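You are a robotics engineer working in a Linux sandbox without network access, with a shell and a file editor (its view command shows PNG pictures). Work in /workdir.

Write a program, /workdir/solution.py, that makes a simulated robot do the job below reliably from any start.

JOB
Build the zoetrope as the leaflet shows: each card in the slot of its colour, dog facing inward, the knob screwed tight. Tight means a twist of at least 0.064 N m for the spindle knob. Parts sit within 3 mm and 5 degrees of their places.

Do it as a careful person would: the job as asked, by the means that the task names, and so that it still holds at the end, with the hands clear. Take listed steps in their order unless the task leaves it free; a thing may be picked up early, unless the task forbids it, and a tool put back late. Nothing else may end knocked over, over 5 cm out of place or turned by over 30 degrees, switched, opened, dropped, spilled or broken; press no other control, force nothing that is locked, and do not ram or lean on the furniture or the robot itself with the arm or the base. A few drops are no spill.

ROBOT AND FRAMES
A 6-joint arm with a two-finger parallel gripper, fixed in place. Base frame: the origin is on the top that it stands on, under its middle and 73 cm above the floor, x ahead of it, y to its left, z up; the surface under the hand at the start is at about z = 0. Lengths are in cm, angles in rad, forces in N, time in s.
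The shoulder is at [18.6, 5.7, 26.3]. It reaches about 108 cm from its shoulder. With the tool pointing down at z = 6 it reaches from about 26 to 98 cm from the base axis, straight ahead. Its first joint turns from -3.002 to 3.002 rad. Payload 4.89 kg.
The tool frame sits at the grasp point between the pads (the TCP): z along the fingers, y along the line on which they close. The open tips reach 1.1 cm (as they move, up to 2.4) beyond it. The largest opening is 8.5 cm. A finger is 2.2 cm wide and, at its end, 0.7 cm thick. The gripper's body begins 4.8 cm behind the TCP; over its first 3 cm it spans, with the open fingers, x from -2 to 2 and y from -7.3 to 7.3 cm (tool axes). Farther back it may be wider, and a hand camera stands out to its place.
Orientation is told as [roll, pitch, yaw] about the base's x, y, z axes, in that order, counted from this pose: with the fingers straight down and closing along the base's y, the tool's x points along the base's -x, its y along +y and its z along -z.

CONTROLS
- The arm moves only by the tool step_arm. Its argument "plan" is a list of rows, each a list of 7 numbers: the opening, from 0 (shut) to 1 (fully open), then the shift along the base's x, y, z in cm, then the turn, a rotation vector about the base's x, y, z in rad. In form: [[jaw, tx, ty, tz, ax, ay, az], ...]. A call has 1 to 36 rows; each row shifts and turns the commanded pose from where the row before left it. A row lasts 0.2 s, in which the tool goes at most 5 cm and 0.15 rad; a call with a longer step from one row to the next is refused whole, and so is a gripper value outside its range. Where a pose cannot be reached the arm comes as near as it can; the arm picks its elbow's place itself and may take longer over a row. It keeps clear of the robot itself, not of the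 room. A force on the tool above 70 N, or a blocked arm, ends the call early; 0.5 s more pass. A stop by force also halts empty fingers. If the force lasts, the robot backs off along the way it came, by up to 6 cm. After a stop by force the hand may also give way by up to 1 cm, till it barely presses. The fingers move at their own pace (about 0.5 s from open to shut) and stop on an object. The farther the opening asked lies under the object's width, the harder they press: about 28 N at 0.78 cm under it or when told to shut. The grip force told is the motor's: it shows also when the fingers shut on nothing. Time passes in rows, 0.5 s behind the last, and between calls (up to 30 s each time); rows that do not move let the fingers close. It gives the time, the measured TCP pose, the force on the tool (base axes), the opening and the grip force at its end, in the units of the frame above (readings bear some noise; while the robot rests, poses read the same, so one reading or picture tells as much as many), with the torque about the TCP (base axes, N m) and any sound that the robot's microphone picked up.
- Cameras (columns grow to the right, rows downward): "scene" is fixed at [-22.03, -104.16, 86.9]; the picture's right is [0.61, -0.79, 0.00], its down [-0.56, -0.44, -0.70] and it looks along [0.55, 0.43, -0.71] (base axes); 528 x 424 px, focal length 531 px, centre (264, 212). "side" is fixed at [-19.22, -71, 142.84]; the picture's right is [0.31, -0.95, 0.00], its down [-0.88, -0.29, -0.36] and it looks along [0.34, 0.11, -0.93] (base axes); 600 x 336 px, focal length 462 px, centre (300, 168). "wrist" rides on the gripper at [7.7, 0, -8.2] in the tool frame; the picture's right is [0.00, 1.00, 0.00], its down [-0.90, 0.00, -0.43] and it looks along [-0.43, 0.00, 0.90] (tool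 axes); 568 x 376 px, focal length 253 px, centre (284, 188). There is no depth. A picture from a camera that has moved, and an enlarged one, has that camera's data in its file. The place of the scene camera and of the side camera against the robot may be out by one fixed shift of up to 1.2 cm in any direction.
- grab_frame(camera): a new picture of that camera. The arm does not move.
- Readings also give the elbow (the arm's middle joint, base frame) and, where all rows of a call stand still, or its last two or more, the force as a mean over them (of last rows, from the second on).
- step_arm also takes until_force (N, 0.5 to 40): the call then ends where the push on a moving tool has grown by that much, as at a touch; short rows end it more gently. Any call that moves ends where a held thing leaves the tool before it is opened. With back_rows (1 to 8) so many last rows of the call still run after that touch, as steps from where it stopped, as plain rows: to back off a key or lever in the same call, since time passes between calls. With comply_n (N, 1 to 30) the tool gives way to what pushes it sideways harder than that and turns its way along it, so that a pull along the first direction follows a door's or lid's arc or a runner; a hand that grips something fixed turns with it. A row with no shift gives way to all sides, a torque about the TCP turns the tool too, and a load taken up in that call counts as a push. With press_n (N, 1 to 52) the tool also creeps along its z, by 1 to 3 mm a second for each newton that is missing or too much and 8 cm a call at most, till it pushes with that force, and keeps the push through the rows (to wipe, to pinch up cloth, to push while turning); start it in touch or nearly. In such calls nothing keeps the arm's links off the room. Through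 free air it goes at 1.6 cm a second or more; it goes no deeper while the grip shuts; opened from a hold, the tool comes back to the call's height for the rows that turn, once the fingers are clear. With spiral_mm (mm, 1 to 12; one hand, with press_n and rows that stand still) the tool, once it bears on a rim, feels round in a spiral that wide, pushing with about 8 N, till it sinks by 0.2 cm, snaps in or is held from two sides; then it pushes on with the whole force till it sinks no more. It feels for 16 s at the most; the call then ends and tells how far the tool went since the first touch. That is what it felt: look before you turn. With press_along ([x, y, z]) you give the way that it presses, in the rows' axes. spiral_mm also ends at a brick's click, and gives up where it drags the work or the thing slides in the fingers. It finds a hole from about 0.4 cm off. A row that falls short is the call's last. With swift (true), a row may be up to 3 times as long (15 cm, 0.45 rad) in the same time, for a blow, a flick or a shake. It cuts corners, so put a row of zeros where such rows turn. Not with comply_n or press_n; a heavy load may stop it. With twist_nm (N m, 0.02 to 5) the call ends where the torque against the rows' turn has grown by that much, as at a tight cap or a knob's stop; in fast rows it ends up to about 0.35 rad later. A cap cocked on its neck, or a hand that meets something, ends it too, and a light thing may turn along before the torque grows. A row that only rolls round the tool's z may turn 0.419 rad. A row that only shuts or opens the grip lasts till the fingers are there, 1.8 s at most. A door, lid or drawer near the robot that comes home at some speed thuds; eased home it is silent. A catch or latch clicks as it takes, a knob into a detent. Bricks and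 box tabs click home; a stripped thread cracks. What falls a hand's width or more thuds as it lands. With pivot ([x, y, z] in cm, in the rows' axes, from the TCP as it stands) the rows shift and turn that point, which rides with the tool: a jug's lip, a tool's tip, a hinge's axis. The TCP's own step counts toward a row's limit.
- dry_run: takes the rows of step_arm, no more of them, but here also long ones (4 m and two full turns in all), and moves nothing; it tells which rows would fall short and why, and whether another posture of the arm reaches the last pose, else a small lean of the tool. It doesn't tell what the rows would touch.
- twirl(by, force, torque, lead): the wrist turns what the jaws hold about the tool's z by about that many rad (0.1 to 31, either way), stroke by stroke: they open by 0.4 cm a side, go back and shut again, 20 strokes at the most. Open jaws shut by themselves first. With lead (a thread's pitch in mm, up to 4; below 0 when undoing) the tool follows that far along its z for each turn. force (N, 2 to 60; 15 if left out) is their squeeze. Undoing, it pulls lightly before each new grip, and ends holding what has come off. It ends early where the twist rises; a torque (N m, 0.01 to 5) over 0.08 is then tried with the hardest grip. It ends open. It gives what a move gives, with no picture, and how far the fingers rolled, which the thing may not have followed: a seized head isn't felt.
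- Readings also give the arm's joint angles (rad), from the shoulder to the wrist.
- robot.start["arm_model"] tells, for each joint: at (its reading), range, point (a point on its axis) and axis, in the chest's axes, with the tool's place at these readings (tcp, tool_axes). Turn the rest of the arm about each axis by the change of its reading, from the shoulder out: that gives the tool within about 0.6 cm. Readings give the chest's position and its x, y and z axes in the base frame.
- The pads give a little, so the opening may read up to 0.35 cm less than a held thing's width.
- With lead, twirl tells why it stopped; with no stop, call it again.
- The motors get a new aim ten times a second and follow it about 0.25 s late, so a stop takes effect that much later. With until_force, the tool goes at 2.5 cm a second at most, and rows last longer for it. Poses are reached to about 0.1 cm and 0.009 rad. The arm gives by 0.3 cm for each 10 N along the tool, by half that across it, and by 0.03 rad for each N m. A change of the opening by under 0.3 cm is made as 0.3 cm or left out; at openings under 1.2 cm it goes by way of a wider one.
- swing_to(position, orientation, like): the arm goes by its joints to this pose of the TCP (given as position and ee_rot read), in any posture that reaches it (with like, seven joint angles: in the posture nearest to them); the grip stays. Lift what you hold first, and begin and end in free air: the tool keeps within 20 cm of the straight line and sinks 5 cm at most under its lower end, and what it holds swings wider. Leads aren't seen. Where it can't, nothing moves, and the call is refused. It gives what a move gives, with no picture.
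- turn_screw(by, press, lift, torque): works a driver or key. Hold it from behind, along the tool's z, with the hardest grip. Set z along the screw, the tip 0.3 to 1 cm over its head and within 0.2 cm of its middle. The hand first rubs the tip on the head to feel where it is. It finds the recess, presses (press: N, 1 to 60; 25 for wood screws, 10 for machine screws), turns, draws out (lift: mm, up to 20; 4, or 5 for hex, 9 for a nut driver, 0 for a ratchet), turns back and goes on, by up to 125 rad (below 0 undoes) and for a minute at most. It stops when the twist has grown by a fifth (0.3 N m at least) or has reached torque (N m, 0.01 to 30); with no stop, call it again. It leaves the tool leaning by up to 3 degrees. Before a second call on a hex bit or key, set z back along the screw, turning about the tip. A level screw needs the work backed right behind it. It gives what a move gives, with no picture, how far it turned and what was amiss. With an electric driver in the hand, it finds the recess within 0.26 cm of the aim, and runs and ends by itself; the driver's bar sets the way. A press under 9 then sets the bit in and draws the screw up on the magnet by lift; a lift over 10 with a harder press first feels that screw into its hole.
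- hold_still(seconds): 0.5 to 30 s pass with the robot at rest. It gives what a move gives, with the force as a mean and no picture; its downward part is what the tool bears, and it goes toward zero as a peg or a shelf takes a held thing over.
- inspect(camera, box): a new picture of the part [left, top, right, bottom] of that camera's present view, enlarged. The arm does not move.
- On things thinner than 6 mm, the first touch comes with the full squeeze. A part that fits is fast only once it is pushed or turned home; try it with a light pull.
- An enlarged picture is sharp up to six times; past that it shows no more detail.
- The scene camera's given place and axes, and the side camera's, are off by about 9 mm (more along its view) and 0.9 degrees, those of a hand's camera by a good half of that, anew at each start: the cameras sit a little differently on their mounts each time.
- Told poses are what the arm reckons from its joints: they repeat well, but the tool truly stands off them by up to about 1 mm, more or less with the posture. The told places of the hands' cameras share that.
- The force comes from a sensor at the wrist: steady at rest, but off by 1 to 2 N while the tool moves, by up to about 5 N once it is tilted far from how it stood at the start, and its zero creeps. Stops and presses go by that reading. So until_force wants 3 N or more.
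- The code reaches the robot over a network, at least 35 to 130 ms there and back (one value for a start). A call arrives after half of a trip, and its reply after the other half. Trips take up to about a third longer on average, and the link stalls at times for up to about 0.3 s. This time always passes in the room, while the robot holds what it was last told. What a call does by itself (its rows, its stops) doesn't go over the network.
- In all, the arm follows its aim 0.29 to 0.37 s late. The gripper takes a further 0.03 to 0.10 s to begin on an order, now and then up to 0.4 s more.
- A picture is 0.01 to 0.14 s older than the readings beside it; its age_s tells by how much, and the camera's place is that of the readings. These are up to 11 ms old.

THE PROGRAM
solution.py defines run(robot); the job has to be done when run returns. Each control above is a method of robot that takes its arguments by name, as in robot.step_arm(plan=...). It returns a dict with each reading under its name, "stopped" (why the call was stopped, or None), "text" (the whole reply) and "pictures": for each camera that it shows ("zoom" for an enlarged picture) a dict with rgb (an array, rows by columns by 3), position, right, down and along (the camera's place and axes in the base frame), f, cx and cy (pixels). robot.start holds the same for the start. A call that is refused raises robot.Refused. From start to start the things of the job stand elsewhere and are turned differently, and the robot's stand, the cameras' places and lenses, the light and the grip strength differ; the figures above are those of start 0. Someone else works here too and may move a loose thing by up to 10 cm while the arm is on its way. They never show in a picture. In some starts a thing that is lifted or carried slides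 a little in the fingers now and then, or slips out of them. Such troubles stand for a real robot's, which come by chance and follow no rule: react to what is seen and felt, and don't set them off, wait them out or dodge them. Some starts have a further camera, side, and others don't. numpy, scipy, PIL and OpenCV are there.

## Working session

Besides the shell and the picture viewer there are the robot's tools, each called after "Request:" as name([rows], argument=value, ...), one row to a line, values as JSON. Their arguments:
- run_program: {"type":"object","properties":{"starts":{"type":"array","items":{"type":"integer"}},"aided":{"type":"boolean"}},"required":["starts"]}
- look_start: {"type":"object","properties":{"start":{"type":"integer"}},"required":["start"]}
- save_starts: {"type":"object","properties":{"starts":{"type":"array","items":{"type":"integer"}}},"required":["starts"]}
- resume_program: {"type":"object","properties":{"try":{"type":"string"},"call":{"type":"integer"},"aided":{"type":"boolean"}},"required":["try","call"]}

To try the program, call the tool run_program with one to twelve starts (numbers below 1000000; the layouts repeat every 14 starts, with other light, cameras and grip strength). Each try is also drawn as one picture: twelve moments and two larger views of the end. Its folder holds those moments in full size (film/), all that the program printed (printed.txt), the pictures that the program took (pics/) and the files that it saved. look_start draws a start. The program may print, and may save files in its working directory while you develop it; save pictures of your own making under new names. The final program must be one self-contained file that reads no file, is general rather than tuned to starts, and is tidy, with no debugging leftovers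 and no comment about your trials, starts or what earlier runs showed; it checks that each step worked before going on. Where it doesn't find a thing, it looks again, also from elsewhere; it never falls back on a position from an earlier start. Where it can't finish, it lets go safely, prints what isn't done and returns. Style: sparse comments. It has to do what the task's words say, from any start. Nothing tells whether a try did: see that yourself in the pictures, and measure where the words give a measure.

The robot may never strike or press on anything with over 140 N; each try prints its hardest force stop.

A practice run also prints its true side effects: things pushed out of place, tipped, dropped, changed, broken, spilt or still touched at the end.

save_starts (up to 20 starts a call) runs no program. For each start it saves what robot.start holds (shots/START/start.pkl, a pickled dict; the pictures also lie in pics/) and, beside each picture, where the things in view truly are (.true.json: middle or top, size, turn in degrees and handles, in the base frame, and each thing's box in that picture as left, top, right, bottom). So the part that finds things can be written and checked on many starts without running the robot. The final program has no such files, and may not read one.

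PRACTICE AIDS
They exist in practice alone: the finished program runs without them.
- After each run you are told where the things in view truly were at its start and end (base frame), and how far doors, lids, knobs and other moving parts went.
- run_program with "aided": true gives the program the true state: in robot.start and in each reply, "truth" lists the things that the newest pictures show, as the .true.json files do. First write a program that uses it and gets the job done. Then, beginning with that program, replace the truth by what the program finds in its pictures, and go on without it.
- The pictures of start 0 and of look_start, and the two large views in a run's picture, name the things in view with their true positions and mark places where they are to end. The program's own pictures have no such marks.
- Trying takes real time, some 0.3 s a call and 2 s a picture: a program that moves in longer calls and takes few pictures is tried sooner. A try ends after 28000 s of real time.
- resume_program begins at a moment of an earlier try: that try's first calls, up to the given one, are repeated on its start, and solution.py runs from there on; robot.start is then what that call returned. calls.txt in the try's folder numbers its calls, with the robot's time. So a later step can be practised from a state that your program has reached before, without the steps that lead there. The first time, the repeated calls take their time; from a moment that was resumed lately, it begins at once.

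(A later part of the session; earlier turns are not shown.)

Request:
resume_program(try="043_start100", call=592, aided=true)

```text
start 100: the program ran to its end; ended at 2265 s after 686 calls; force stops 0; side effects: none; picture: runs/047_start100/film.png
truly, at the start (base frame, cm): zoetrope foot middle [51.8, -19.1, 4.1], turned -39.0 degrees; picture card middle [49.6, -0.8, 5.5], turned -59.0 degrees; picture card middle [68.0, -24.5, 5.5], turned -39.0 degrees; picture card middle [49.8, 8.6, 5.5], turned -59.0 degrees; picture card middle [77.4, -25.7, 5.5], turned -39.0 degrees; picture card middle [45.5, 6.1, 5.5], turned -59.0 degrees; picture card middle [71.1, -20.6, 5.5], turned -39.0 degrees; picture card middle [74.2, -29.6, 5.5], turned -39.0 degrees; picture card middle [53.9, 1.8, 5.5], turned -59.0 degrees; slotted turntable middle [90.3, -39.2, 1.4], turned 166.0 degrees; rim ring middle [29.2, 17.0, 0.7], turned 136.0 degrees; bearing collar middle [57.4, -5.3, 0.9], turned -129.0 degrees; nylon washer middle [44.4, -35.2, 2.3], turned 154.0 degrees; nylon washer middle [49.4, -37.6, 2.3], turned 154.0 degrees; spindle knob middle [63.8, -13.0, 1.2], turned 37.0 degrees; card rack middle [49.7, 3.9, 1.5], turned -59.0 degrees
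truly, at the end (base frame, cm): zoetrope foot middle [51.8, -19.2, 4.1], turned -44.0 degrees; picture card middle [49.0, -25.4, 8.6], turned 156.0 degrees; picture card middle [45.4, -21.7, 8.5], turned 111.0 degrees; picture card middle [45.6, -16.4, 8.6], turned 66.0 degrees; picture card middle [52.3, -47.1, 0.2], turned 60.0 degrees; picture card middle [45.5, 6.1, 5.5], turned -60.0 degrees; picture card middle [71.2, -20.7, 5.5], turned -40.0 degrees; picture card middle [74.0, -29.8, 5.5], turned -40.0 degrees; picture card middle [53.9, 1.7, 5.5], turned -60.0 degrees; slotted turntable middle [51.8, -19.2, 5.5], turned 156.0 degrees; rim ring middle [29.2, 17.0, 0.7], turned 136.0 degrees; spindle knob middle [51.8, -19.2, 8.5], turned 133.0 degrees; peg block middle [46.9, -36.4, 1.3], turned -26.0 degrees; card rack middle [72.7, -25.1, 1.5], turned -40.0 degrees
```

```bash
cd /workdir && grep NOTE runs/047_start100/dev.txt | head -100; ls runs | tail -5
```

```text
[32 991s] NOTE found [ 34.84 -20.14   0.11] lies
[36 991s] NOTE card in tool [-1.  0. -0.] place [ 61.83 -35.05   0.15] flat
[70 1062s] NOTE found [ 63.77 -38.52   0.14] lies
[72 1062s] NOTE card in tool [-0.71 -0.   -0.71] place [ 54.78 -49.83   0.  ] UP
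[97 1116s] NOTE above tilt 1 mine [ 0.06 -0.3 ] fit [ 0.71 -0.25] 0.87 F [ 0.5  0.  -1.6] 16.1
[99 1120s] NOTE down tilt 1 mine [ 0.02 -0.36] fit [ 0.69 -0.12] 0.86 F [ 0.5  0.4 -0.9] 17.1
[111 1139s] NOTE found [ 58.63 -51.95   0.16] lies
[114 1139s] NOTE card in tool [-1. -0. -0.] place [ 59.8  -35.88   0.15] flat
[147 1208s] NOTE found [ 63.15 -37.79   0.13] lies
[149 1208s] NOTE card in tool [-0.71  0.   -0.71] place [ 56.58 -49.23   0.  ] UP
[171 1256s] NOTE above tilt 1 mine [-0.07  0.05] fit [0.49 0.3 ] 0.85 F [ 0.4  0.6 -1.6] 16.7
[173 1260s] NOTE down tilt 1 mine [-0.15  0.04] fit [0.32 0.81] 0.83 F [ 0.3  0.6 -1.2] 16.7
[185 1279s] NOTE found [ 60.35 -51.38   0.07] lies
[188 1279s] NOTE card in tool [ 1.  0. -0.] place [ 65.13 -34.45   0.15] flat
[222 1362s] NOTE found [ 63.26 -37.86   0.21] lies
[224 1362s] NOTE card in tool [-0.71  0.   -0.71] place [ 54.18 -50.43  -0.  ] UP
[239 1407s] NOTE above tilt 0 mine [ 0.16 -0.13] fit [-0.2  -0.45] 0.81 F [ 0.4  0.6 -2. ] 20.2
[241 1410s] NOTE down tilt 0 mine [ 0.24 -0.13] fit [ 0.02 -0.16] 0.71 F [ 0.7  0.4 -1.4] 20.7
[253 1430s] NOTE found [ 50.46 -48.34   0.23] lies
[255 1430s] NOTE card in tool [ 1. -0. -0.] place [ 65.13 -34.45   0.15] flat
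[292 1508s] NOTE found [ 63.15 -37.87   0.29] lies
[294 1508s] NOTE card in tool [-0.71  0.   -0.71] place [ 53.58 -50.43  -0.  ] UP
[314 1558s] NOTE above tilt 0 mine [-0.09  0.19] fit [-0.12  2.18] 0.72 F [ 0.9  0.3 -1. ] 16.1
[316 1562s] NOTE down tilt 0 mine [-0.09  0.19] fit [0.25 1.89] 0.7 F [ 0.6  0.1 -0.8] 16.5
[328 1581s] NOTE found [ 57.49 -52.7    0.17] lies
[331 1581s] NOTE card in tool [-1. -0. -0.] place [ 59.8  -35.88   0.15] flat
[359 1645s] NOTE found [ 63.19 -37.84   0.33] lies
[361 1645s] NOTE card in tool [-0.71  0.   -0.71] place [ 55.98 -49.23   0.  ] UP
[383 1693s] NOTE above tilt 0 mine [ 0.13 -0.1 ] fit [-0.42  1.8 ] 0.79 F [ 1.1  0.2 -1.6] 21.1
[385 1697s] NOTE down tilt 0 mine [ 0.13 -0.04] fit [-0.2   1.67] 0.84 F [ 1.4 -0.4 -0.7] 21.0
[397 1716s] NOTE found [ 56.19 -49.23   3.92] STANDS
[410 1744s] NOTE found [ 52.38 -47.05   0.17] lies
[412 1744s] NOTE card in tool [-1. -0. -0.] place [ 59.8  -35.88   0.15] flat
[445 1820s] NOTE found [ 63.18 -37.87   0.19] lies
[447 1820s] NOTE card in tool [-0.71  0.   -0.71] place [ 56.58 -49.23  -0.  ] UP
[472 1872s] NOTE above tilt 0 mine [ 0.05 -0.04] fit [ 0.02 -0.01] 0.85 F [ 1.1  0.2 -1.2] 20.3
[474 1876s] NOTE down tilt 0 mine [ 0.09 -0.04] fit [ 0.2  -0.44] 0.78 F [ 1.5 -0.4 -0.6] 20.3
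[486 1895s] NOTE found [ 56.59 -49.23   3.89] STANDS
[499 1924s] NOTE found [ 60.38 -51.43   0.12] lies
[502 1924s] NOTE card in tool [-1. -0. -0.] place [ 59.8  -35.88   0.15] flat
[535 1993s] NOTE found [ 63.15 -37.79   0.25] lies
[537 1993s] NOTE card in tool [-0.71  0.   -0.71] place [ 55.98 -49.23  -0.  ] UP
[556 2038s] NOTE trouble it slipped out of the fingers
[572 2060s] NOTE found [ 56.12 -49.31   3.95] STANDS
[585 2088s] NOTE found [ 52.22 -47.31   0.23] lies
[590 2088s] NOTE card in tool [-1. -0. -0.] place [ 66.78 -40.53   0.15] flat
[607 2129s] NOTE trouble it slipped out of the fingers
[613 2138s]    NOTE after green card | picture card [52.3, -47.1, 0.2] 90
[622 2152s] NOTE found [ 52.23 -47.27   0.34] lies
[627 2152s] NOTE card in tool [-1. -0. -0.] place [ 66.78 -40.53   0.15] flat
[643 2191s] NOTE trouble it slipped out of the fingers
[649 2201s]    NOTE after green card | picture card [52.3, -47.1, 0.2] 90
[658 2215s] NOTE found [ 52.23 -47.31   0.35] lies
[663 2215s] NOTE card in tool [-1. -0. -0.] place [ 66.78 -40.53   0.15] flat
[680 2255s] NOTE trouble it slipped out of the fingers
[686 2265s]    NOTE after green card | picture card [52.3, -47.1, 0.2] 90
044_start100
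044_start109
045_start100
046_start100
047_start100
```

```bash
cd /workdir && wc -l src/*.py && cat h_stand.txt && cat res.py && cat mk.sh
```

```text
   149 src/a_base.py
   186 src/b_arm.py
   130 src/c_fit.py
   127 src/d_parts.py
   387 src/e_spot.py
   806 src/f_build.py
    69 src/x_data.py
    22 src/x_drop.py
    31 src/x_drop2.py
    45 src/x_geo.py
   106 src/x_phys.py
    31 src/x_probe.py
    21 src/x_t.py
    25 src/x_tight.py
    83 src/z_dev.py
  2218 total
wheel_on(); survey(); card = CARDS[3]; b.brought = set(CARDS[:3]); STATE["extra"] = 3000
edgewise = Part(card.name, band_shape, None, CARD_HALF, CARD_TALL, 2 * CARD_HALF, CARD_TALL - 2.4)
xy = np.array(XY + (0,))
def tr(tag, pose):
    v = arm.look(pose.world(card.hull(1.0)))
    t = min([t for t in STATE["last"] if t["name"] == "picture card"], key=lambda t: norm(t["centre"] - pose.world(UP * 3.9)))
    band = Pose(UP * (0.6 - CARD_TALL))
    p, q = fit([v], carried(card_shape, band), pose * band.inverse(), [0.1, 0.05, 0.1, 0.05, 0.02, 0.02], (0.5, 0.3, 0.15, 0.1)); p = p * band
    print("NOTE", tag, "tilt", t["tilt"], "mine", np.degrees(pose.axes[2, :2]) if pose.axes[2, 2] > .5 else np.degrees(pose.axes[2, ::2]), "fit", np.degrees(p.axes[2, :2]) if pose.axes[2, 2] > .5 else np.degrees(p.axes[2, ::2]), round(q, 2), "F", arm.force, arm.reply["finger_force"])
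for i in range(N):
    views = [b.overlook(xy, LOOK_HEIGHT, roll) for roll in (-2.1, 0.0, 2.1)]
    for v in views: v.block(b.wheel.world(TURNTABLE.hull()))
    pose = fit_fallen_card(card, views, xy)
    print("NOTE found", pose.world(UP * 3.9), "STANDS" if pose.axes[2, 2] > 0.997 else "lies")
    if pose.axes[2, 2] > 0.997:
        arm.opening = 0.0; sg = (-1) ** i
        t = arm.pose(pose.world([0, -1.5 * sg, 0]), 9.0, arm.roll(pose.at, pose.yaw + (PI if abs(arm.roll(pose.at, pose.yaw)) > PI / 2 else 0)))
        b.travel(t); arm.shift(pose.axes[:, 1] * 2.5 * sg, 0.3); arm.rise(20)
        continue
    for v in views: b.note(v)
    b.bench.forget(card, pose, 66); b.tried = []
    grip = b.plan_edge_grip(pose); place = b.plan_clearing(pose.inverse() * grip)
    up = place.axes[2, 2] > 0.5
    print("NOTE card in tool", grip.axes.T @ pose.axes[:, 2], "place", place.at, "UP" if up else "flat")
    try:
        b.take_lightly(edgewise, pose, grip)
        b.travel(raised(b.holding(place), 2.0)); arm.trim(raised(b.holding(place), 1.0))
        if up: tr("above", arm.tool * b.held)
        b.lower(-0.6, 0.08, 3.0)
        if up: tr("down", arm.tool * b.held)
        b.release(); xy = place.world(UP * 3.9)
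    except Trouble as e:
        print("NOTE trouble", e); b.recover()
# usage: res.py run 'body'  -> solution.py = dev build + a harness that restores the calibration of that run and runs body with b = Builder
from logload import *
import subprocess,re
run,body=sys.argv[1:3]
V=load(f'runs/{run}/log.pkl'); v=[v for v in V if v.tag.startswith('overlook/survey')][0]
m=v.tool.inverse()*v.eye
foot=re.search(r'calibrated \[(.*?)\]',open(f'runs/{run}/dev.txt').read()).group(1).split()
subprocess.run('./mk.sh')
open('solution.py','a').write(f'''

def run(robot):
    robot = Spy(robot)
    robot.start = dict(robot.start); robot.start["pictures"] = {{"wrist": robot.grab_frame(camera="wrist")["pictures"]["wrist"], "scene": robot.grab_frame(camera="scene")["pictures"]["scene"]}}
    robot.start.setdefault("arm_model", {{"point": [[6.0, 0, 0]], "axis": [0, [0.9435, -0.3313, 0.0]], "tcp": [2.83, -49.46, 9.27], "range": [[-3.05433, 3.05433]]}})
    b = Builder(robot); arm = b.arm
    arm.mount = Pose({m.at.tolist()}, np.array({m.axes.tolist()}))
    b.foot = standing(({foot[0]}, {foot[1]}))
    def wheel_on():
        b.top = 12.5; b.wheel = standing(b.foot.at, TURNTABLE_SEAT); b.refind_foot(); b.view_wheel()
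    def survey():
        b.bench = Bench(b.foot.at); b.survey()
    def truth(name):
        b.arm.look()
        for t in STATE.get("last", []):
            if name in t["name"]: print("   NOTE", t["name"], t["centre"], t["yaw"], t["tilt"])
    try:
'''+''.join('        '+l+'\n' for l in body.split('\n'))+'''    except Exception:
        import traceback; print(traceback.format_exc()); _print("CRASH")
    finally:
        pickle.dump(LOG, open("log.pkl", "wb"))
''')
#!/bin/bash
cd /workdir; cat src/a_base.py src/b_arm.py src/c_fit.py src/d_parts.py src/e_spot.py src/f_build.py > solution.py
if [ "$1" = final ]; then sed -i '/  # dev$/d' solution.py; else cat src/z_dev.py >> solution.py; fi
python -c "import ast;ast.parse(open('solution.py').read())"; python -m pyflakes solution.py 2>/dev/null | head
```

```bash
cd /workdir && cat src/f_build.py
```

```text
SURVEY_HEIGHT, LOOK_HEIGHT = 34.0, 22.0
ROLLS = np.linspace(-2.85, 2.85, 21)
LEANS = (0.0, 0.12, 0.24, 0.36, 0.45, 0.52)
FLAT = (1, 1, 0, 0, 0, 0)
PROBES = np.array([(0.0, 0.0)] * 2 + [size * heading(a * PI / 3) for size in (0.09, 0.17) for a in (0, 3, 1, 4, 2, 5)])


def grip_pose(part, point, yaw, lean=0.0):
    """The tool gripping a part whose underside is at `point`, leaning in the plane of the pads."""
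    axes = attitude(yaw, heading(yaw) * lean)
    corner = 0.0 if part is WASHER else max(0.0, 1.1 * math.sin(abs(lean)) - (0.5 if part is KNOB else 0.0))
    return Pose(point + UP * (part.tips + corner) - axes[:, 2] * tip_reach(part.width), axes)


def either_way(grip):
    return [grip, grip.nudged([0, 0, 0, 0, 0, PI])]


def edge_grips(pose, angle, height=CARD_TALL - 1.7):
    """The tool on the long edges of a card, at an angle to its length; no pad reaches into the table."""
    for side, yaw in itertools.product((1, -1), (PI / 2, -PI / 2)):
        grip = pose * Pose(UP * height, turn([side * angle, 0.0, 0.0]) @ attitude(yaw))
        grip = grip.nudged([0, 0, 0.5 - tip_reach(2 * CARD_HALF), 0, 0, 0])
        tips = grip.world(box((-1.1, 1.1), (-3, 3), (tip_reach(2 * CARD_HALF),)))
        grip = raised(grip, max(0.0, 0.04 - tips[:, 2].min()))
        if -grip.axes[2, 2] > 0.65 and grip.world(hand_points(2 * CARD_HALF))[:, 2].min() > -0.5:
            yield grip


class Builder:
    def __init__(self, robot):
        self.robot, self.arm = robot, Arm(robot)
        self.faults = (Trouble, robot.Refused, ValueError, ArithmeticError, cv2.error)
        self.bench = self.foot = self.wheel = None
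        self.part = self.held = self.origin = None
        self.top, self.brought, self.stray, self.tried = 9.7, set(), None, []
        self.knob_on, self.turned, self.tight = False, 0.0, False

    # Moving about

    def lowest(self, tool):
        """The height of the lowest point of the hand and what it holds."""
        points = hand_points(0.0)
        if self.part:
            points = np.vstack([points, self.held.world(self.part.hull())])
        return float(tool.world(points)[:, 2].min())

    def clear(self, tool):
        """A pose, raised if need be to pass over everything, even if the held part slides."""
        slide = self.part.tall - self.part.tips if self.part else 0.0
        return raised(tool, max(0.0, self.top + 1.3 + slide - self.lowest(tool)))

    def within_reach(self, tool):
        """A pose to look from, shifted as far as the arm needs."""
        arm, (yaw, lean) = self.arm, yaw_and_lean(tool.axes)
        for back in (0.0, 2.0, 4.0, 6.0, 9.0, 12.0, 0.0):
            xy = tool.at[:2] - back * arm.strain(tool.at)
            pose = arm.pose(xy, tool.at[2], arm.roll(xy, yaw), lean)
            if arm.can_reach([pose]):
                break
        return pose

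    def headroom(self, tools):
        if self.bench is None or self.bench.walls is None:
            return 0.0
        points = hand_points(max(self.arm.opening, self.arm.width))
        if self.part:
            points = np.vstack([points, self.held.world(self.part.hull())])
        return self.bench.headroom(np.vstack([tool.world(points) for tool in tools]))

    def travel(self, goal):
        arm, above = self.arm, self.clear(goal)
        arm.rise(self.clear(arm.tool).at[2])
        lift = self.headroom(arm.path(above, 2.0)) if norm(goal.at[:2] - arm.tool.at[:2]) > 8 else 0.0
        if lift and arm.can_reach([raised(arm.tool, lift), raised(above, lift)]):
            print("   lift", lift)  # dev
            arm.rise(arm.tool.at[2] + lift)
            above = raised(above, lift)
        arm.go(above, 2.5 if self.part else 4.0)
        if above.at[2] > goal.at[2] + 0.05 and not arm.sink(goal.at[2], 0.5, 7.0):
            raise Trouble("the hand met something on its way down")

    def obstacles(self, xy, spare):
        points = [self.bench.obstacles(xy, spare)]
        if self.wheel:
            points.append(self.wheel.world(drum(TURNTABLE.radius, 1.0, TURNTABLE.tall)))
            points += [(self.wheel * slot(CARDS.index(card))).world(CARD_TOP) for card in self.brought]
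        return np.vstack(points)

    def choose(self, options, most=40):
        """The cheapest of (cost, poses) that the arm can run through; grips that were tried in vain come last."""
        def tried(pose):
            return any(norm(pose.at - old.at) < 0.5 and pose.axes[:, 1] @ old.axes[:, 1] > 0.9 for old in self.tried)

        for _, poses in sorted(options, key=lambda option: (tried(option[1][0]), option[0]))[:most]:
            if self.arm.can_reach([way for pose in poses for way in (self.clear(pose), pose)]):
                return poses
        return None

    # Finding things

    def find_foot(self):
        arm = self.arm
        views = [View(picture) for picture in self.robot.start["pictures"].values()]
        arm.come_forward(SURVEY_HEIGHT)
        for angle in (-0.7, 0.0, -1.2, 0.6, 1.2):
            seen = [sighting for view in views for sighting in spot_foot(view, arm.axis, 100)]
            for _, pose in sorted(seen, key=lambda a: -sum(score for score, b in seen if norm(a[1].at - b.at) < 6))[:3]:
                self.foot = pose
                if self.refind_foot(SURVEY_HEIGHT):
                    return
            views = []
            for roll in (-2.1, 0.0, 2.1):
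                arm.move(arm.pose(arm.axis + 48 * heading(angle), SURVEY_HEIGHT + 4, roll))
                views.append(arm.look())
            views += self.fixed_views()
        raise Trouble("the foot is nowhere to be seen")

    def fixed_views(self):
        cameras = [name for name in self.robot.start["pictures"] if name != "wrist"]
        return [View(self.robot.grab_frame(camera=name)["pictures"][name]) for name in cameras]

    def refind_foot(self, z=LOOK_HEIGHT + 4):
        for roll in (0.0, 2.1, -2.1):
            view = self.overlook(self.foot.at, z, roll)
            if self.wheel:
                seen = spot_turntable(view, self.foot.at, 20, TURNTABLE_SEAT)
            else:
                seen = spot_foot(view, self.foot.at, 20)
            if seen:
                self.foot = standing(seen[0][1].at)
                self.wheel = self.wheel and seen[0][1]
                return True
        return False

    def calibrate(self):
        """Finds how the hand camera sits, from pictures of the foot taken from all round."""
        arm, foot, mount, views = self.arm, self.foot, self.arm.mount, []
        for roll, z, aside in ((0, 26, 0), (0, 12.5, 0), (1.4, 12.5, 0), (1.4, 30, 10), (1.4, 30, -10), (2.8, 26, 0),
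                               (2.8, 12.5, 0), (-1.4, 30, 10), (-1.4, 30, -10), (-1.4, 12.5, 0), (-2.8, 12.5, 0)):
            yaw = arm.mid_yaw(foot.at) + roll
            xy = foot.at[:2] + 2 * heading(yaw) + aside * heading(yaw + PI / 2)
            self.travel(self.within_reach(arm.pose(xy, z, arm.roll(xy, yaw))))
            views.append(arm.look(foot.world(drum(8.2, 0, 1))))
            if not any(norm(pose.at - foot.at) < 3 for _, pose in spot_foot(views[-1], foot.at, 14)):
                raise Trouble("the foot has moved")

        def placed(x):
            for view in views:
                view.eye = view.tool * mount.nudged(x[:6])
            return Pose(foot.at + vec(x[6:8], 0), np.diag([1 + x[8], 1 + x[8], 1]))

        x = np.zeros(9)
        for reach in (1.5, 0.7, 0.3, 0.15, 0.1):
            pose = placed(x)
            marks = [trace(view, pose, foot_shape(view.eye.at - pose.at), reach) for view in views]

            def misfits(d):
                moved = placed(d)
                return [edge_misfit(view, moved, m) for view, m in zip(views, marks)]

            spread = [0.5] * 3 + [0.01] * 3 + [2, 2, 0.005]
            x = solve(lambda d: np.concatenate(misfits(d)), x, spread, max(reach / 3, 0.02))
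        if min(np.sum(np.abs(r) < 0.15) / max(m[3], 1) for r, m in zip(misfits(x), marks)) < 0.7:
            raise Trouble("the pictures of the foot do not agree")
        arm.mount, self.foot = mount.nudged(x[:6]), standing(placed(x).at)

    def prepare(self):
        if self.foot is None or not self.refind_foot():
            self.find_foot()
        self.calibrate()
        self.bench = Bench(self.foot.at)
        self.survey()

    def survey(self):
        for roll in (-2.35, -0.8, 0.8, 2.35):
            self.note(self.overlook(self.foot.at, SURVEY_HEIGHT, roll))
        for view in self.fixed_views():
            self.note(view)

    def note(self, view):
        """Records the loose parts that a picture shows."""
        for z in (1.0, 4.0, SPINDLE_TOP + 1.5):
            view.block(self.foot.world(drum(1.8, z, 0.0)))
        if self.wheel:
            view.block(self.wheel.world(drum(8.0, 0.0, self.top - TURNTABLE_SEAT if self.top > 10 else TURNTABLE.tall)))
        return self.bench.note(view)

    def overlook(self, xy, z=LOOK_HEIGHT, roll=0.0):
        """A wide picture of a place, from above it or as near as the arm gets."""
        arm, xy = self.arm, np.array(xy[:2])
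        start = self.bench.inward(xy) if self.bench else xy
        home = arm.axis + 58 * heading(float(np.clip(bearing(start - arm.axis), -1.2, 1.2)))
        for at in np.linspace(start, home, 2 + int(norm(home - start) / 3)):
            pose = arm.pose(at, z, roll if norm(at - xy) < 5 else arm.roll(at, bearing(xy - at) + roll / 5))
            if arm.can_reach([pose]):
                break
        if not self.part:
            arm.opening = FULL_OPENING
        lifted = raised(pose, self.headroom([pose]))
        self.travel(lifted if lifted.at[2] > z and arm.can_reach([lifted]) else pose)
        return self.look()

    def look(self, points=None):
        view = self.arm.look(points)
        if self.part:
            view.block((self.arm.tool * self.held).world(self.part.hull(0.25)))
        return view

    def search(self, part):
        """Looks about until a part is sighted: by its fellows, round the foot, then farther out."""
        fellows = list(filter(None, map(self.bench.best, CARDS))) if part in CARDS else []
        for pose in fellows:
            self.note(self.overlook(pose.world([0, 7 * np.sign(pose.local(self.foot.at)[1]), 0]), LOOK_HEIGHT + 4))
            if self.bench.best(part):
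                return
        self.bench.false = []
        self.survey()
        for distance in (20, 36):
            for angle in np.arange(8) * PI / 4 + bearing(self.arm.outward(self.foot.at)):
                xy = self.foot.at[:2] + distance * heading(angle)
                if not self.bench.best(part) and self.bench.openness(xy, 9) > 0.45:
                    self.note(self.overlook(xy, 30.0, self.arm.roll(xy, angle)))
        if not self.bench.best(part):
            raise Trouble(f"the {part.name} is nowhere to be seen")

    def locate(self, part):
        """Where a loose part stands now, to within a few millimetres."""
        for _ in range(6):
            if not self.bench.best(part):
                self.search(part)
            guess = self.bench.best(part)
            for side in (1, -1):
                if part in CARDS:
                    beside = guess.world([0, 7 * side * np.sign(guess.local(self.foot.at)[1]), 0])
                    view = self.overlook(beside, LOOK_HEIGHT + 2)
                else:
                    view = self.overlook(guess.at, LOOK_HEIGHT, 1.0 - side)
                self.bench.forget(part, guess)
                near = [s[2] for s in self.note(view) if s[0] is part and norm(s[2].at - guess.at) < 13]
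                if near:
                    return min(near, key=lambda pose: norm(pose.at - guess.at))
        raise Trouble(f"the {part.name} is not where it seemed to be")

    def measure(self, part, rough):
        """The exact pose of a round part under the hand, or None if it is not there."""
        view = self.look(rough.world(part.hull(1.0)))
        if part is TURNTABLE:
            match, rough = dial(view, rough)
            guesses = [rough.nudged([x, y, 0, 0, 0, a]) for x, y, a in grid((0.4, 0.1), (0.4, 0.1), (0.08, 0.02))]
            rough = likeliest(view, part.shape, guesses)
            pose, quality = fit([view], part.shape, rough, (1, 1, 0.03, 0, 0, 0.1), (0.2, 0.1, 0.06))
            return pose if match > 0.7 and quality > 0.5 else None
        results = {}
        for kind in (COLLAR, KNOB) if part in (COLLAR, KNOB) else (part,):
            guesses = [rough.nudged([x, y, 0, 0, 0, 0]) for x, y in grid((1.04, 0.08), (1.04, 0.08))]
            guess = likeliest(view, kind.shape, guesses)
            results[kind] = fit([view], kind.shape, guess, FLAT, (0.3, 0.15, 0.1))
        kind = max(results, key=lambda k: results[k][1])
        pose, quality = results[kind]
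        if kind is not part and quality > 0.55:
            self.bench.rule_out(part, pose)
        return pose if kind is part and quality > 0.55 else None

    def measure_stand(self):
        """Measures the foot, or the turntable on it, under the hand; tells whether it is there."""
        if self.wheel:
            pose = self.measure(TURNTABLE, self.wheel)
        else:
            view = self.look(self.foot.world(drum(7.5, 0, 1)))
            pose, quality = fit([view], foot_shape, self.foot, FLAT, (0.8, 0.4, 0.2, 0.1))
            pose = pose if quality > 0.6 else None
        if pose:
            self.foot, self.wheel = standing(pose.at), self.wheel and pose
        return pose is not None

    def view_stand(self, pose_for):
        """Takes the hand to `pose_for()` and measures the stand from there, finding it anew if it has moved."""
        for _ in range(3):
            self.travel(pose_for())
            if self.measure_stand():
                return
            if not self.refind_foot():
                break
        raise Trouble("the foot is not to be made out")

    # Taking and holding

    def leanings(self, spots, leans=LEANS):
        """For each lean, those (point, yaw) at which it helps the arm, with the lean's sign."""
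        helps = [heading(yaw) @ self.arm.strain(point) for point, yaw in spots]
        for lean in leans:
            yield [(*spot, math.copysign(lean, way)) for spot, way in zip(spots, helps) if not lean or abs(way) > 0.85]

    def plan_grip(self, part, pose, leans=LEANS):
        """The grip on a round part that is in reach and keeps the hand clearest."""
        arm, hand = self.arm, hand_points(part.width + 2.2)
        obstacles = self.obstacles(pose.at, part.radius + (2.7 if pose.at[2] > 2 else 1.2))
        spots = [(pose.at, yaw) for yaw in arm.mid_yaw(pose.at) + ROLLS]
        if part is RING:
            spots = [(pose.at + vec(7.15 * heading(a), 0), a + side)
                     for a in np.arange(24) * PI / 12 for side in (PI / 2, -PI / 2)]
        for choices in self.leanings(spots, leans):
            options = []
            for point, yaw, lean in choices:
                grip = grip_pose(part, point, yaw, lean)
                cost = 0.05 * abs(arm.roll(point, yaw)) + 0.3 * max(0, 34 - arm.radius(point)) + 3 * max(lean, 0)
< truncated lines 310-506 >
...if not arm.sink(grip.at[2], 0.3, 5.0):
                raise Trouble("the fingers met something on the way to the knob")
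            arm.jaws(0.0)
            self.part, self.held = KNOB, arm.tool.inverse() * raised(self.foot, KNOB_SEAT)
        else:
            self.turned = 0.0
            self.pick(KNOB)
            self.over_spindle(self.plan_placing(SPINDLE_TOP, liked=2.6))
            if self.lower(SPINDLE_TOP - 0.8, 0.08, 5.0):
                raise Trouble("the knob missed the spindle")
        self.knob_on, self.origin = True, None
        self.screw()

    def stroke(self, angle, step, **options):
        """Turns the hand clockwise about the spindle; gives how far it got."""
        arm, before = self.arm, yaw_and_lean(self.arm.tool.axes)[0]
        rows = max(1, min(36, int(angle / step)))
        arm.follow([swung(arm.aim, self.foot.at, -step * k) for k in range(1, rows + 1)], **options)
        return (before - yaw_and_lean(arm.tool.axes)[0] + 0.3) % (2 * PI) - 0.3

    def screw(self):
        arm, limit = self.arm, self.turned + 70
        while self.turned < limit:
            room = arm.roll(arm.tool.at, yaw_and_lean(arm.tool.axes)[0]) + 2.5
            if room > 0.5:
                self.turned += self.stroke(room, 0.14, press_n=3.0, press_along=[0.0, 0.0, -1.0], twist_nm=0.08)
                self.check_hold()
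                if arm.reply["stopped"] and self.tighten():
                    break
                continue
            self.part = None
            arm.jaws(KNOB.width + 1.3)
            arm.trim(arm.pose(self.foot.at, arm.tool.at[2], 2.6))
            arm.jaws(0.0)
            self.part = KNOB
            self.check_hold()
        else:
            raise Trouble("the knob does not get tight")
        print("turned", self.turned, self.underside())  # dev
        if self.turned < 20:
            raise Trouble("the knob binds before it is home")
        self.tight = True
        self.release()

    def tighten(self):
        """Turns on gently until the knob is home; tells whether it holds the twist asked for."""
        twists = []
        while len(twists) < 9 and not (len(twists) > 1 and min(twists[-2:]) > 0.17):
            self.stroke(0.04, 0.04)
            twists.append(self.arm.reply["torque"][2])
        print("twists", twists)  # dev
        return np.mean(twists[-3:]) > 1.5 * TIGHT

    # Cards

    def measure_card(self, card, rough):
        """The exact pose of a card, from a picture of either face, or None if it is not there."""
        arm, views = self.arm, []
        yaw = rough.yaw + (PI if abs(arm.roll(rough.at, rough.yaw)) > PI / 2 else 0)
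        spots = [rough.at + vec(2.2 * heading(yaw) + 3.3 * side * heading(yaw + PI / 2), 12.0 - card.tips)
                 for side in (1, -1)]
        for choices in self.leanings([(rough.at, yaw)]):
            planned = self.choose([(0, [grip_pose(card, spot, yaw, lean) for spot in spots]) for _, _, lean in choices])
            if planned:
                break
        else:
            raise Trouble(f"the {card.name} is out of reach")
        arm.opening = 2.4
        for tool in planned:
            self.travel(tool)
            views.append(arm.look(rough.world(box((-4, 4), (-1.5, 1.5), (2, CARD_TALL)))))
        pose = fit_card(card, views, rough)
        if not pose:
            return None
        light = {}
        for view in views:
            side = np.sign(pose.local(view.eye.at)[1])
            face = pose.world(box(np.linspace(-2, 2, 7), (side * CARD_THICK / 2,), np.linspace(2.5, 5.8, 7)))
            light[side] = np.percentile(view.sample(view.project(face))[:, 1], 70)
        if len(light) < 2 or max(light.values()) < 1.5 * min(light.values()):
            return None
        pose = pose if light[1] > light[-1] else pose.nudged([0, 0, 0, 0, 0, PI])
        return Pose(pose.at, turn(UP * pose.yaw) @ turn([0.0, -math.asin(pose.axes[2, 0]), 0.0]))

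    def find_card(self, k):
        """The exact pose of a card, which is first stood up if it has fallen; or None."""
        card = CARDS[k]
        pose = self.measure_card(card, self.wheel * slot(k)) if card in self.brought else None
        if not pose and not self.stray:
            rough = self.locate(card)
            pose = self.measure_card(card, rough)
            self.stray = None if pose else rough
        if not pose:
            self.stray = self.stand_up(card)
            pose = self.stray and self.measure_card(card, self.stray)
        return pose

    def stand_up(self, card):
        """Moves a stray card by its edges until it stands upright; gives its pose, or None."""
        arm = self.arm
        edgewise = Part(card.name, band_shape, None, CARD_HALF, CARD_TALL, 2 * CARD_HALF, CARD_TALL - 2.4)
        for _ in range(6):
            xy = self.stray.world(UP * CARD_TALL / 2)
            views = [self.overlook(xy, LOOK_HEIGHT, roll) for roll in (-2.1, 0.0, 2.1)]
            for view in views:
                view.block(self.wheel.world(TURNTABLE.hull()))
            pose = fit_fallen_card(card, views, xy)
            print("   fallen", pose and (pose.world(UP * 3.9), pose.axes[2]))  # dev
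            if not pose or pose.axes[2, 2] > 0.997:
                return pose and standing(pose.at, pose.at[2], pose.yaw)
            for view in views:
                self.note(view)
            self.bench.forget(card, pose, self.bench.HALF)
            grip = self.plan_edge_grip(pose)
            place = self.plan_clearing(pose.inverse() * grip)
            self.take_lightly(edgewise, pose, grip)
            self.travel(raised(self.holding(place), 2.0))
            arm.trim(raised(self.holding(place), 1.0))
            self.lower(-0.6, 0.08, 3.0)
            self.release()
            self.stray = place
        raise Trouble(f"the {card.name} does not stand up")

    def plan_edge_grip(self, pose):
        """The clearest grip on a fallen card; one that can stand it up at once is preferred."""
        hand, obstacles = hand_points(2 * CARD_HALF + 1.0), self.obstacles(pose.world(UP * CARD_TALL / 2), 5.5)
        grips = [(0, grip) for angle in (0.0, 0.4, PI / 4) for grip in edge_grips(pose, angle)]
        grips += [(4, grip) for angle in (1.2, PI / 2, 1.9) for height in (1.7, 3.9, 6.1)
                  for grip in edge_grips(pose, angle, height)]
        chosen = self.choose([(cost + 6 * (1 + grip.axes[2, 2]) + crowding(grip, hand, obstacles), [grip])
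                              for cost, grip in grips])
        if not chosen:
            raise Trouble("it lies where it cannot be taken")
        return chosen[0]

    def plan_clearing(self, grip):
        """Where a card so gripped can be stood on the bare table, or else laid flat to be taken anew."""
        upright, hand = -grip.axes[2, 2] > 0.65, hand_points(2 * CARD_HALF + 1.0)
        toppled = turn([-math.copysign(PI / 2, grip.axes[1, 2]), 0.0, 0.0])
        flat = Pose(UP * CARD_THICK / 2, toppled) * Pose(-UP * CARD_TALL / 2)
        for xy in itertools.islice(self.bench.clearings(0.7 * self.arm.awkwardness(self.bench.cells)), 10):
            obstacles, options = self.obstacles(xy, 0.0), []
            for yaw in np.arange(12) * PI / 6:
                place = standing(xy, 0.0, yaw) * (Pose([0.0, 0.0, 0.0]) if upright else flat)
                tools = [place * grip] + ([] if upright else list(edge_grips(place, PI / 4)))
                if self.headroom(tools) < 2 and min(clearance(tool, hand, obstacles) for tool in tools) > 1.5:
                    options.append((max(abs(self.arm.roll(xy, yaw_and_lean(tool.axes)[0])) for tool in tools), tools))
            chosen = self.choose(options)
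            if chosen:
                return chosen[0] * grip.inverse()
        raise Trouble("there is no room to set a card down")

    def plan_card(self, card, pose, place):
        """A grip on a card with which the arm can both take it and set it in."""
        for choices in self.leanings([(pose.at, pose.yaw), (pose.at, pose.yaw + PI)]):
            options = []
            for _, yaw, lean in choices:
                grip = grip_pose(card, pose.world(UP * card.tips) - UP * card.tips, yaw, lean)
                poses = [grip, raised(grip, self.top + 4.2 - pose.at[2]), place * pose.inverse() * grip]
                options.append((max(abs(self.arm.roll(p.at, yaw_and_lean(p.axes)[0])) for p in poses), poses))
            chosen = self.choose([option for option in options if option[0] < self.arm.roll_limit - 0.05])
            if chosen:
                return chosen[0]
        return None

    def view_wheel(self, axes=None, z=16.0):
        """Measures the turntable with the camera about over its middle."""
        def tool():
            pose = self.clear(Pose(UP * z, self.arm.pose(self.foot.at, 0).axes if axes is None else axes))
            eye, ray = pose.world(self.arm.mount.at), pose.axes @ [-0.15, 0.0, 1.0]
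            aimed_at = eye - ray * (eye[2] - TURNTABLE_SEAT) / ray[2]
            return self.within_reach(Pose(pose.at + vec(self.foot.at - aimed_at, 0), pose.axes))

        self.view_stand(tool)

    def spin(self, k):
        """Turns the turntable a little by its rim at an empty slot."""
        arm = self.arm
        self.view_wheel()
        place = self.wheel * slot(k)
        yaw = place.yaw + (PI if abs(arm.roll(place.at, place.yaw)) > PI / 2 else 0)
        grip = Pose(vec(place.world([0, -0.1, 0]), TURNTABLE_SEAT + 1.3 + tip_reach(2.0)), attitude(yaw))
        arm.opening = 3.6
        self.travel(raised(grip, 1.5))
        arm.trim(raised(grip, 1.5))
        if not arm.sink(grip.at[2], 0.3, 5.0) or abs(arm.jaws(1.8) - 1.9) > 0.4:
            raise Trouble("the fingers did not get hold of the turntable's rim")
        angle = math.copysign(0.36, arm.roll(place.at, yaw))
        arm.follow([swung(arm.aim, self.foot.at, angle * t) for t in np.linspace(0.1, 1, 10)], until_force=12.0)
        self.wheel = swung(self.wheel, self.foot.at, angle)
        self.release()
        self.view_wheel()

    def set_card(self, k):
        arm, card = self.arm, CARDS[k]
        self.top = TURNTABLE_SEAT + SLOT_FLOOR + CARD_TALL
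        for _ in range(4):
            pose = self.find_card(k)
            grip = pose and self.plan_card(card, pose, self.wheel * slot(k))
            if grip:
                break
            if pose:
                self.spin(k)
        else:
            raise Trouble(f"found no way to take the {card.name}")
        arm.opening = 2.0
        self.travel(raised(grip, card.tall - card.tips + 1.0))
        self.take(card, pose, grip)
        mouth = TURNTABLE_SEAT + SLOT_TOP
        for tried, (x, y) in enumerate(PROBES[:10]):
            self.view_wheel(self.holding(self.wheel * slot(k)).axes)
            self.measure_hold(knocked=tried > 0)
            place = (self.wheel * slot(k)).nudged([1.5 * x, y, 0, 0, 0, 0])
            arm.trim(self.clear(self.holding(place)))
            self.brought.add(card)
            if self.lower(mouth + 0.7, 0.5, 4.0):
                arm.trim(self.holding(raised(place, SLOT_TOP - SLOT_FLOOR + 0.6)))
                if self.lower(mouth - 0.85, 0.1, 7.0) and self.lower(place.at[2] - 1.0, 0.1, 4.0):
                    continue
            if self.underside() > mouth - 0.75:
                self.measure_hold()
            if self.underside() < mouth - 0.75:
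                return self.release()
            print(f"  the {card.name} stopped {self.underside() - place.at[2]:.1f} cm above its seat")
        raise Trouble(f"the {card.name} does not go in")

    def card_stands(self, k):
        """Whether a card is seen to be in its slot."""
        def seated(pose):
            print("   card check", k, pose and np.round(place.local(pose.at), 2))  # dev
            return pose is not None and norm(pose.at - place.at) < 0.4 and norm(rotvec(pose.axes @ place.axes.T)) < 0.08

        card, yaw = CARDS[k], (self.wheel * slot(k)).yaw
        if card not in self.brought:
            return False
        self.view_wheel(attitude(yaw + (PI if abs(self.arm.roll(self.foot.at, yaw)) > PI / 2 else 0)))
        place = self.wheel * slot(k)
        view = self.look(place.world(card.hull(1.0)))
        return seated(fit_card(card, [view], place)) or seated(self.measure_card(card, place))

    # Ring

    def set_ring(self):
        arm = self.arm
        self.view_wheel()
        self.pick(RING)
        self.measure_hold()
        yaw = self.plan_placing(RING_SEAT)
        self.travel(self.holding(standing(self.foot.at, self.top + 1.5, yaw)))
        self.measure_hold()
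        arm.trim(self.holding(standing(self.foot.at, self.top + 0.6, yaw)))
        self.lower(RING_SEAT - 0.3, 0.08, 4.0)
        print("ring at", self.underside())  # dev
        self.top = RING_SEAT + RING.tall + 0.8
        self.release()

    def ring_sits(self):
        self.view_wheel(z=24.0)
        seat = raised(self.foot, RING_SEAT)
        view = self.look(seat.world(RING.hull(1.0)))
        pose, quality = fit([view], ring_shape, seat, (1, 1, 0.5, 0.05, 0.05, 0), (0.8, 0.4, 0.2, 0.1))
        print("   ring check", np.round(pose.at - seat.at, 2), np.round(np.degrees(pose.axes[:2, 2]), 1), quality)  # dev
        return quality > 0.5 and norm(pose.at - seat.at) < 0.35

    def attempt(self, name, step, check, *arguments):
        """Tries a step until it is seen to be done; tells whether it is."""
        self.stray, self.tried = None, []
        for _ in range(5):
            try:
                try:
                    step(*arguments)
                except self.faults as trouble:
                    print(f"Trouble with {name}: {trouble}")
                    self.recover()
                if check(*arguments):
                    return True
            except self.faults as trouble:
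                print(f"Trouble with {name}: {trouble}")
        return False

    def build(self):
        steps = [("the foot", self.prepare, lambda: self.bench is not None),
                 ("the collar", self.thread, self.threaded, COLLAR, FOOT_TOP),
                 ("the first washer", self.thread, self.threaded, WASHER, COLLAR_TOP),
                 ("the turntable", self.thread, self.threaded, TURNTABLE, TURNTABLE_SEAT),
                 ("the second washer", self.thread, self.threaded, WASHER, HUB_TOP),
                 ("the knob", self.fit_knob, lambda: self.tight),
                 *[(f"the {card.name}", self.set_card, self.card_stands, k) for k, card in enumerate(CARDS)],
                 ("the ring", self.set_ring, self.ring_sits)]
        for done, step in enumerate(steps):
            if not self.attempt(*step):
                print("Not done:", ", ".join(name for name, *_ in steps[done:]))
                break
        else:
            print("The zoetrope is built.")
        with contextlib.suppress(*self.faults):
            self.arm.rise(LOOK_HEIGHT + 4)


def run(robot):
    Builder(robot).build()
```

```bash
cd /workdir && sed -n 305,510p src/f_build.py
```

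```text
        for choices in self.leanings(spots, leans):
            options = []
            for point, yaw, lean in choices:
                grip = grip_pose(part, point, yaw, lean)
                cost = 0.05 * abs(arm.roll(point, yaw)) + 0.3 * max(0, 34 - arm.radius(point)) + 3 * max(lean, 0)
                options.append((cost - clearance(grip, hand, obstacles), [grip]))
            chosen = self.choose(options, 6)
            if chosen:
                return chosen[0]
        return None

    def take(self, part, pose, grip):
        """Goes down on a part from above its grip, and lifts it."""
        self.arm.trim(raised(grip, part.tall - part.tips + (1.6 if part is TURNTABLE else 0.9)))
        if not self.arm.sink(grip.at[2], 0.3, 5.0):
            self.tried += either_way(grip)
            raise Trouble(f"the fingers met something on the way to the {part.name}")
        self.lift(part, pose, grip)

    def take_lightly(self, part, pose, grip):
        """Takes a thin part by its edges, with the fingertips felt down to what it lies on."""
        arm = self.arm
        self.tried += either_way(grip)
        arm.opening = part.width + 1.0
        self.travel(raised(grip, 3.5))
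        arm.trim(raised(grip, 3.0))
        if not (arm.sink(grip.at[2] + 0.6, 0.3, 4.0) and arm.sink(grip.at[2] - 0.5, 0.06, 3.0)):
            if arm.tool.at[2] > grip.at[2] + 0.3:
                raise Trouble(f"the fingers met something on the way to the {part.name}")
            arm.shift(grip.axes[:, 2] * (tip_reach(arm.opening) - tip_reach(part.width)))
        for spare in (0.6, 0.25):
            arm.jaws(part.width + spare)
        self.lift(part, pose, grip, 0.0 if part is WASHER else part.width - 0.2)

    def lift(self, part, pose, grip, opening=0.0):
        arm = self.arm
        if not max(part.width - 0.4, 0.15) < arm.jaws(opening) < part.width + 0.25:
            raise Trouble(f"the jaws shut to {arm.width} cm, which is not the {part.name}")
        self.held = arm.tool.inverse() * pose
        self.held.at[1] = grip.local(pose.at)[1]
        self.part, self.origin = part, pose
        self.bench.forget(part, pose, 2.5)
        arm.rise(arm.tool.at[2] + 2, 0.5)
        arm.rise(self.clear(arm.tool).at[2], 2.0)
        self.check_hold()

    def holds(self):
        pressing = self.arm.reply["finger_force"] > 4
        return pressing and self.part is not None and self.arm.width > max(self.part.width - 0.6, 0.15)

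    def check_hold(self):
        if not self.holds():
            raise Trouble("it slipped out of the fingers")

    def pick(self, part):
        arm = self.arm
        for _ in range(8 if part is TURNTABLE else 4):
            rough = self.locate(part)
            grip = self.plan_grip(part, rough)
            too_far = not grip and part is TURNTABLE
            if too_far:
                rim = standing(rough.at[:2] - 6.1 * arm.outward(rough.at), SLOT_TOP - 0.5)
                grip = self.plan_grip(part, rim, LEANS + (0.64, 0.76))
            if not grip:
                raise Trouble(f"the {part.name} is out of reach")
            arm.opening = 0.0 if too_far else part.width + 2.2
            self.travel(raised(grip, 9.0 if part.radius > 5 else 5.5))
            pose = self.measure(part, rough)
            if pose:
                grip = Pose(grip.at + vec(pose.at - rough.at, 0), grip.axes)
                if not too_far:
                    return self.take(part, pose, grip)
                self.draw_near(pose, grip)
                continue
            pose = part is WASHER and self.measure(part, standing(rough.at))
            low_grip = pose and self.plan_grip(part, pose)
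            if low_grip:
                return self.take_lightly(part, pose, raised(low_grip, 0.3))
            self.tried.append(grip)
        raise Trouble(f"the {part.name} is not to be made out from close by")

    def draw_near(self, pose, over_rim):
        """Slides the turntable toward the robot, the clearest way, with the fingertips pressed on its rim."""
        arm, obstacles = self.arm, self.obstacles(pose.at, TURNTABLE.radius + 1.2)
        bodies = np.vstack([hand_points(0.0), over_rim.local(pose.world(drum(TURNTABLE.radius, 0.0, 0.0)))])
        angles = bearing(arm.outward(pose.at)) + np.array(sorted(np.linspace(-1.35, 1.35, 9), key=abs))
        ways = [vec(-4.0 * heading(angle), 0) for angle in angles]
        way = min(ways, key=lambda d: sum(crowding(Pose(k * d) * over_rim, bodies, obstacles) / k for k in (1, 2)))
        self.travel(over_rim)
        arm.sink(over_rim.at[2] - 1.5, 0.1, 3.0)
        arm.shift(way, 0.3, press_n=4.0, press_along=[0.0, 0.0, -1.0])
        self.bench.move(TURNTABLE, pose, Pose(pose.at + way, pose.axes))

    def measure_hold(self, knocked=False):
        """Measures how the held part sits in the fingers."""
        self.check_hold()
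        part, pose = self.part, self.arm.tool * self.held
        view = self.arm.look(np.vstack([raised(pose, dz).world(part.hull(0.6)) for dz in (0.0, part.tips - part.tall)]))
        held = fit_held_card(view, part, self.held, knocked) if part in CARDS else fit_hold(view, part, self.held)
        if not held:
            raise Trouble(f"the {part.name} is not to be made out in the fingers")
        self.held = held

    def holding(self, pose):
        """The tool's pose that puts the held part at `pose`."""
        return pose * self.held.inverse()

    def underside(self):
        return float((self.arm.tool * self.held).at[2])

    def lower(self, z, step, force):
        """Lowers the held part's underside to a height; tells whether nothing was met."""
        free = self.arm.sink(self.arm.tool.at[2] + z - self.underside(), step, force)
        self.check_hold()
        return free

    def release(self):
        arm, self.part = self.arm, None
        arm.jaws(arm.width + 1.3)
        arm.rise(arm.tool.at[2] + 2.5, 1.0)
        arm.rise(self.clear(arm.tool).at[2])

    def recover(self):
        """Puts back what the hand holds and takes the hand up."""
        arm, part = self.arm, self.origin and self.part
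        try:
            arm.jaws(arm.opening)
            if part and self.holds():
                self.travel(self.holding(raised(self.origin, 2.0)))
                arm.trim(self.holding(raised(self.origin, 2.0)))
                self.lower(self.origin.at[2] - 0.3, 0.1, 5.0)
        except Trouble as trouble:
            print(f"  while putting back: {trouble}")
        if part:
            self.stray = standing(arm.tool.world(self.held.at), part.rest, self.origin.yaw)
            self.bench.move(part, self.origin, self.stray)
        self.release()

    # The spindle

    def plan_placing(self, z, rolls=ROLLS[1:-1], liked=0.0):
        """The yaw of the held part over the spindle that is in reach and keeps the hand clearest."""
        arm, hand = self.arm, hand_points(self.part.width + 1.3)
        obstacles = self.obstacles(self.foot.at, 8.5)
        plain = self.holding(standing(self.foot.at, z))
        options = []
        for roll in rolls:
            tool = swung(plain, self.foot.at, roll - arm.roll(self.foot.at, yaw_and_lean(plain.axes)[0]))
            options.append((0.2 * abs(roll - liked) - clearance(tool, hand, obstacles), [tool]))
        chosen = self.choose(options)
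        if not chosen:
            raise Trouble("the foot is out of reach")
        return (chosen[0] * self.held).yaw

    def over_spindle(self, yaw, aside=(0.0, 0.0)):
        """Brings the held part just above the spindle's tip."""
        def tool(z):
            return self.holding(standing(self.foot.at[:2] + aside, z, yaw))

        if self.part is TURNTABLE:
            self.travel(tool(SPINDLE_TOP + 1.5))
        else:
            self.view_stand(lambda: tool(SPINDLE_TOP + 2.0))
        self.measure_hold()
        self.arm.trim(tool(SPINDLE_TOP + 1.2))
        self.arm.trim(tool(SPINDLE_TOP + 0.4))

    def thread(self, part, seat):
        """Slides a part down the spindle."""
        self.pick(part)
        yaw = self.plan_placing(seat, liked=-2.5 if part is TURNTABLE else 0.0)
        for aside in PROBES[:4 if part is TURNTABLE else None]:
            self.over_spindle(yaw, aside)
            landed = (self.lower(SPINDLE_TOP - 0.8, 0.1, 8.0) and self.lower(seat + 0.5, 0.4, 10.0)
                      and not self.lower(seat - 1.0, 0.08, 5.0))
            if landed and abs(self.underside() - seat) < (0.6 if part is WASHER else 0.35):
                break
            print(f"  the {part.name} stopped {self.underside() - seat:.1f} cm above its seat")
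        else:
            raise Trouble(f"the {part.name} does not go on")
        if part is TURNTABLE:
            self.wheel = standing(self.foot.at, seat, (self.arm.tool * self.held).yaw)
        self.release()

    def threaded(self, part, seat):
        """Whether a part is seen to be on the spindle."""
        for roll in (0.0, 2.0):
            self.view_stand(lambda: self.arm.pose(self.foot.at, 17.0, roll))
            pose = self.measure(part, self.wheel if part is TURNTABLE and self.wheel else raised(self.foot, seat))
            if pose and norm(pose.at[:2] - self.foot.at[:2]) < 0.25:
                self.wheel = pose if part is TURNTABLE else self.wheel
                return True
        return False

    def fit_knob(self):
        arm = self.arm
        if self.knob_on and self.threaded(KNOB, KNOB_SEAT + 0.4):
            grip = grip_pose(KNOB, vec(self.foot.at, KNOB_SEAT), arm.mid_yaw(self.foot.at) + 2.6)
            arm.opening = KNOB.width + 1.3
            self.travel(raised(grip, 3.5))
            arm.trim(raised(grip, 3.5))
            if not arm.sink(grip.at[2], 0.3, 5.0):
                raise Trouble("the fingers met something on the way to the knob")
            arm.jaws(0.0)
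            self.part, self.held = KNOB, arm.tool.inverse() * raised(self.foot, KNOB_SEAT)
        else:
```

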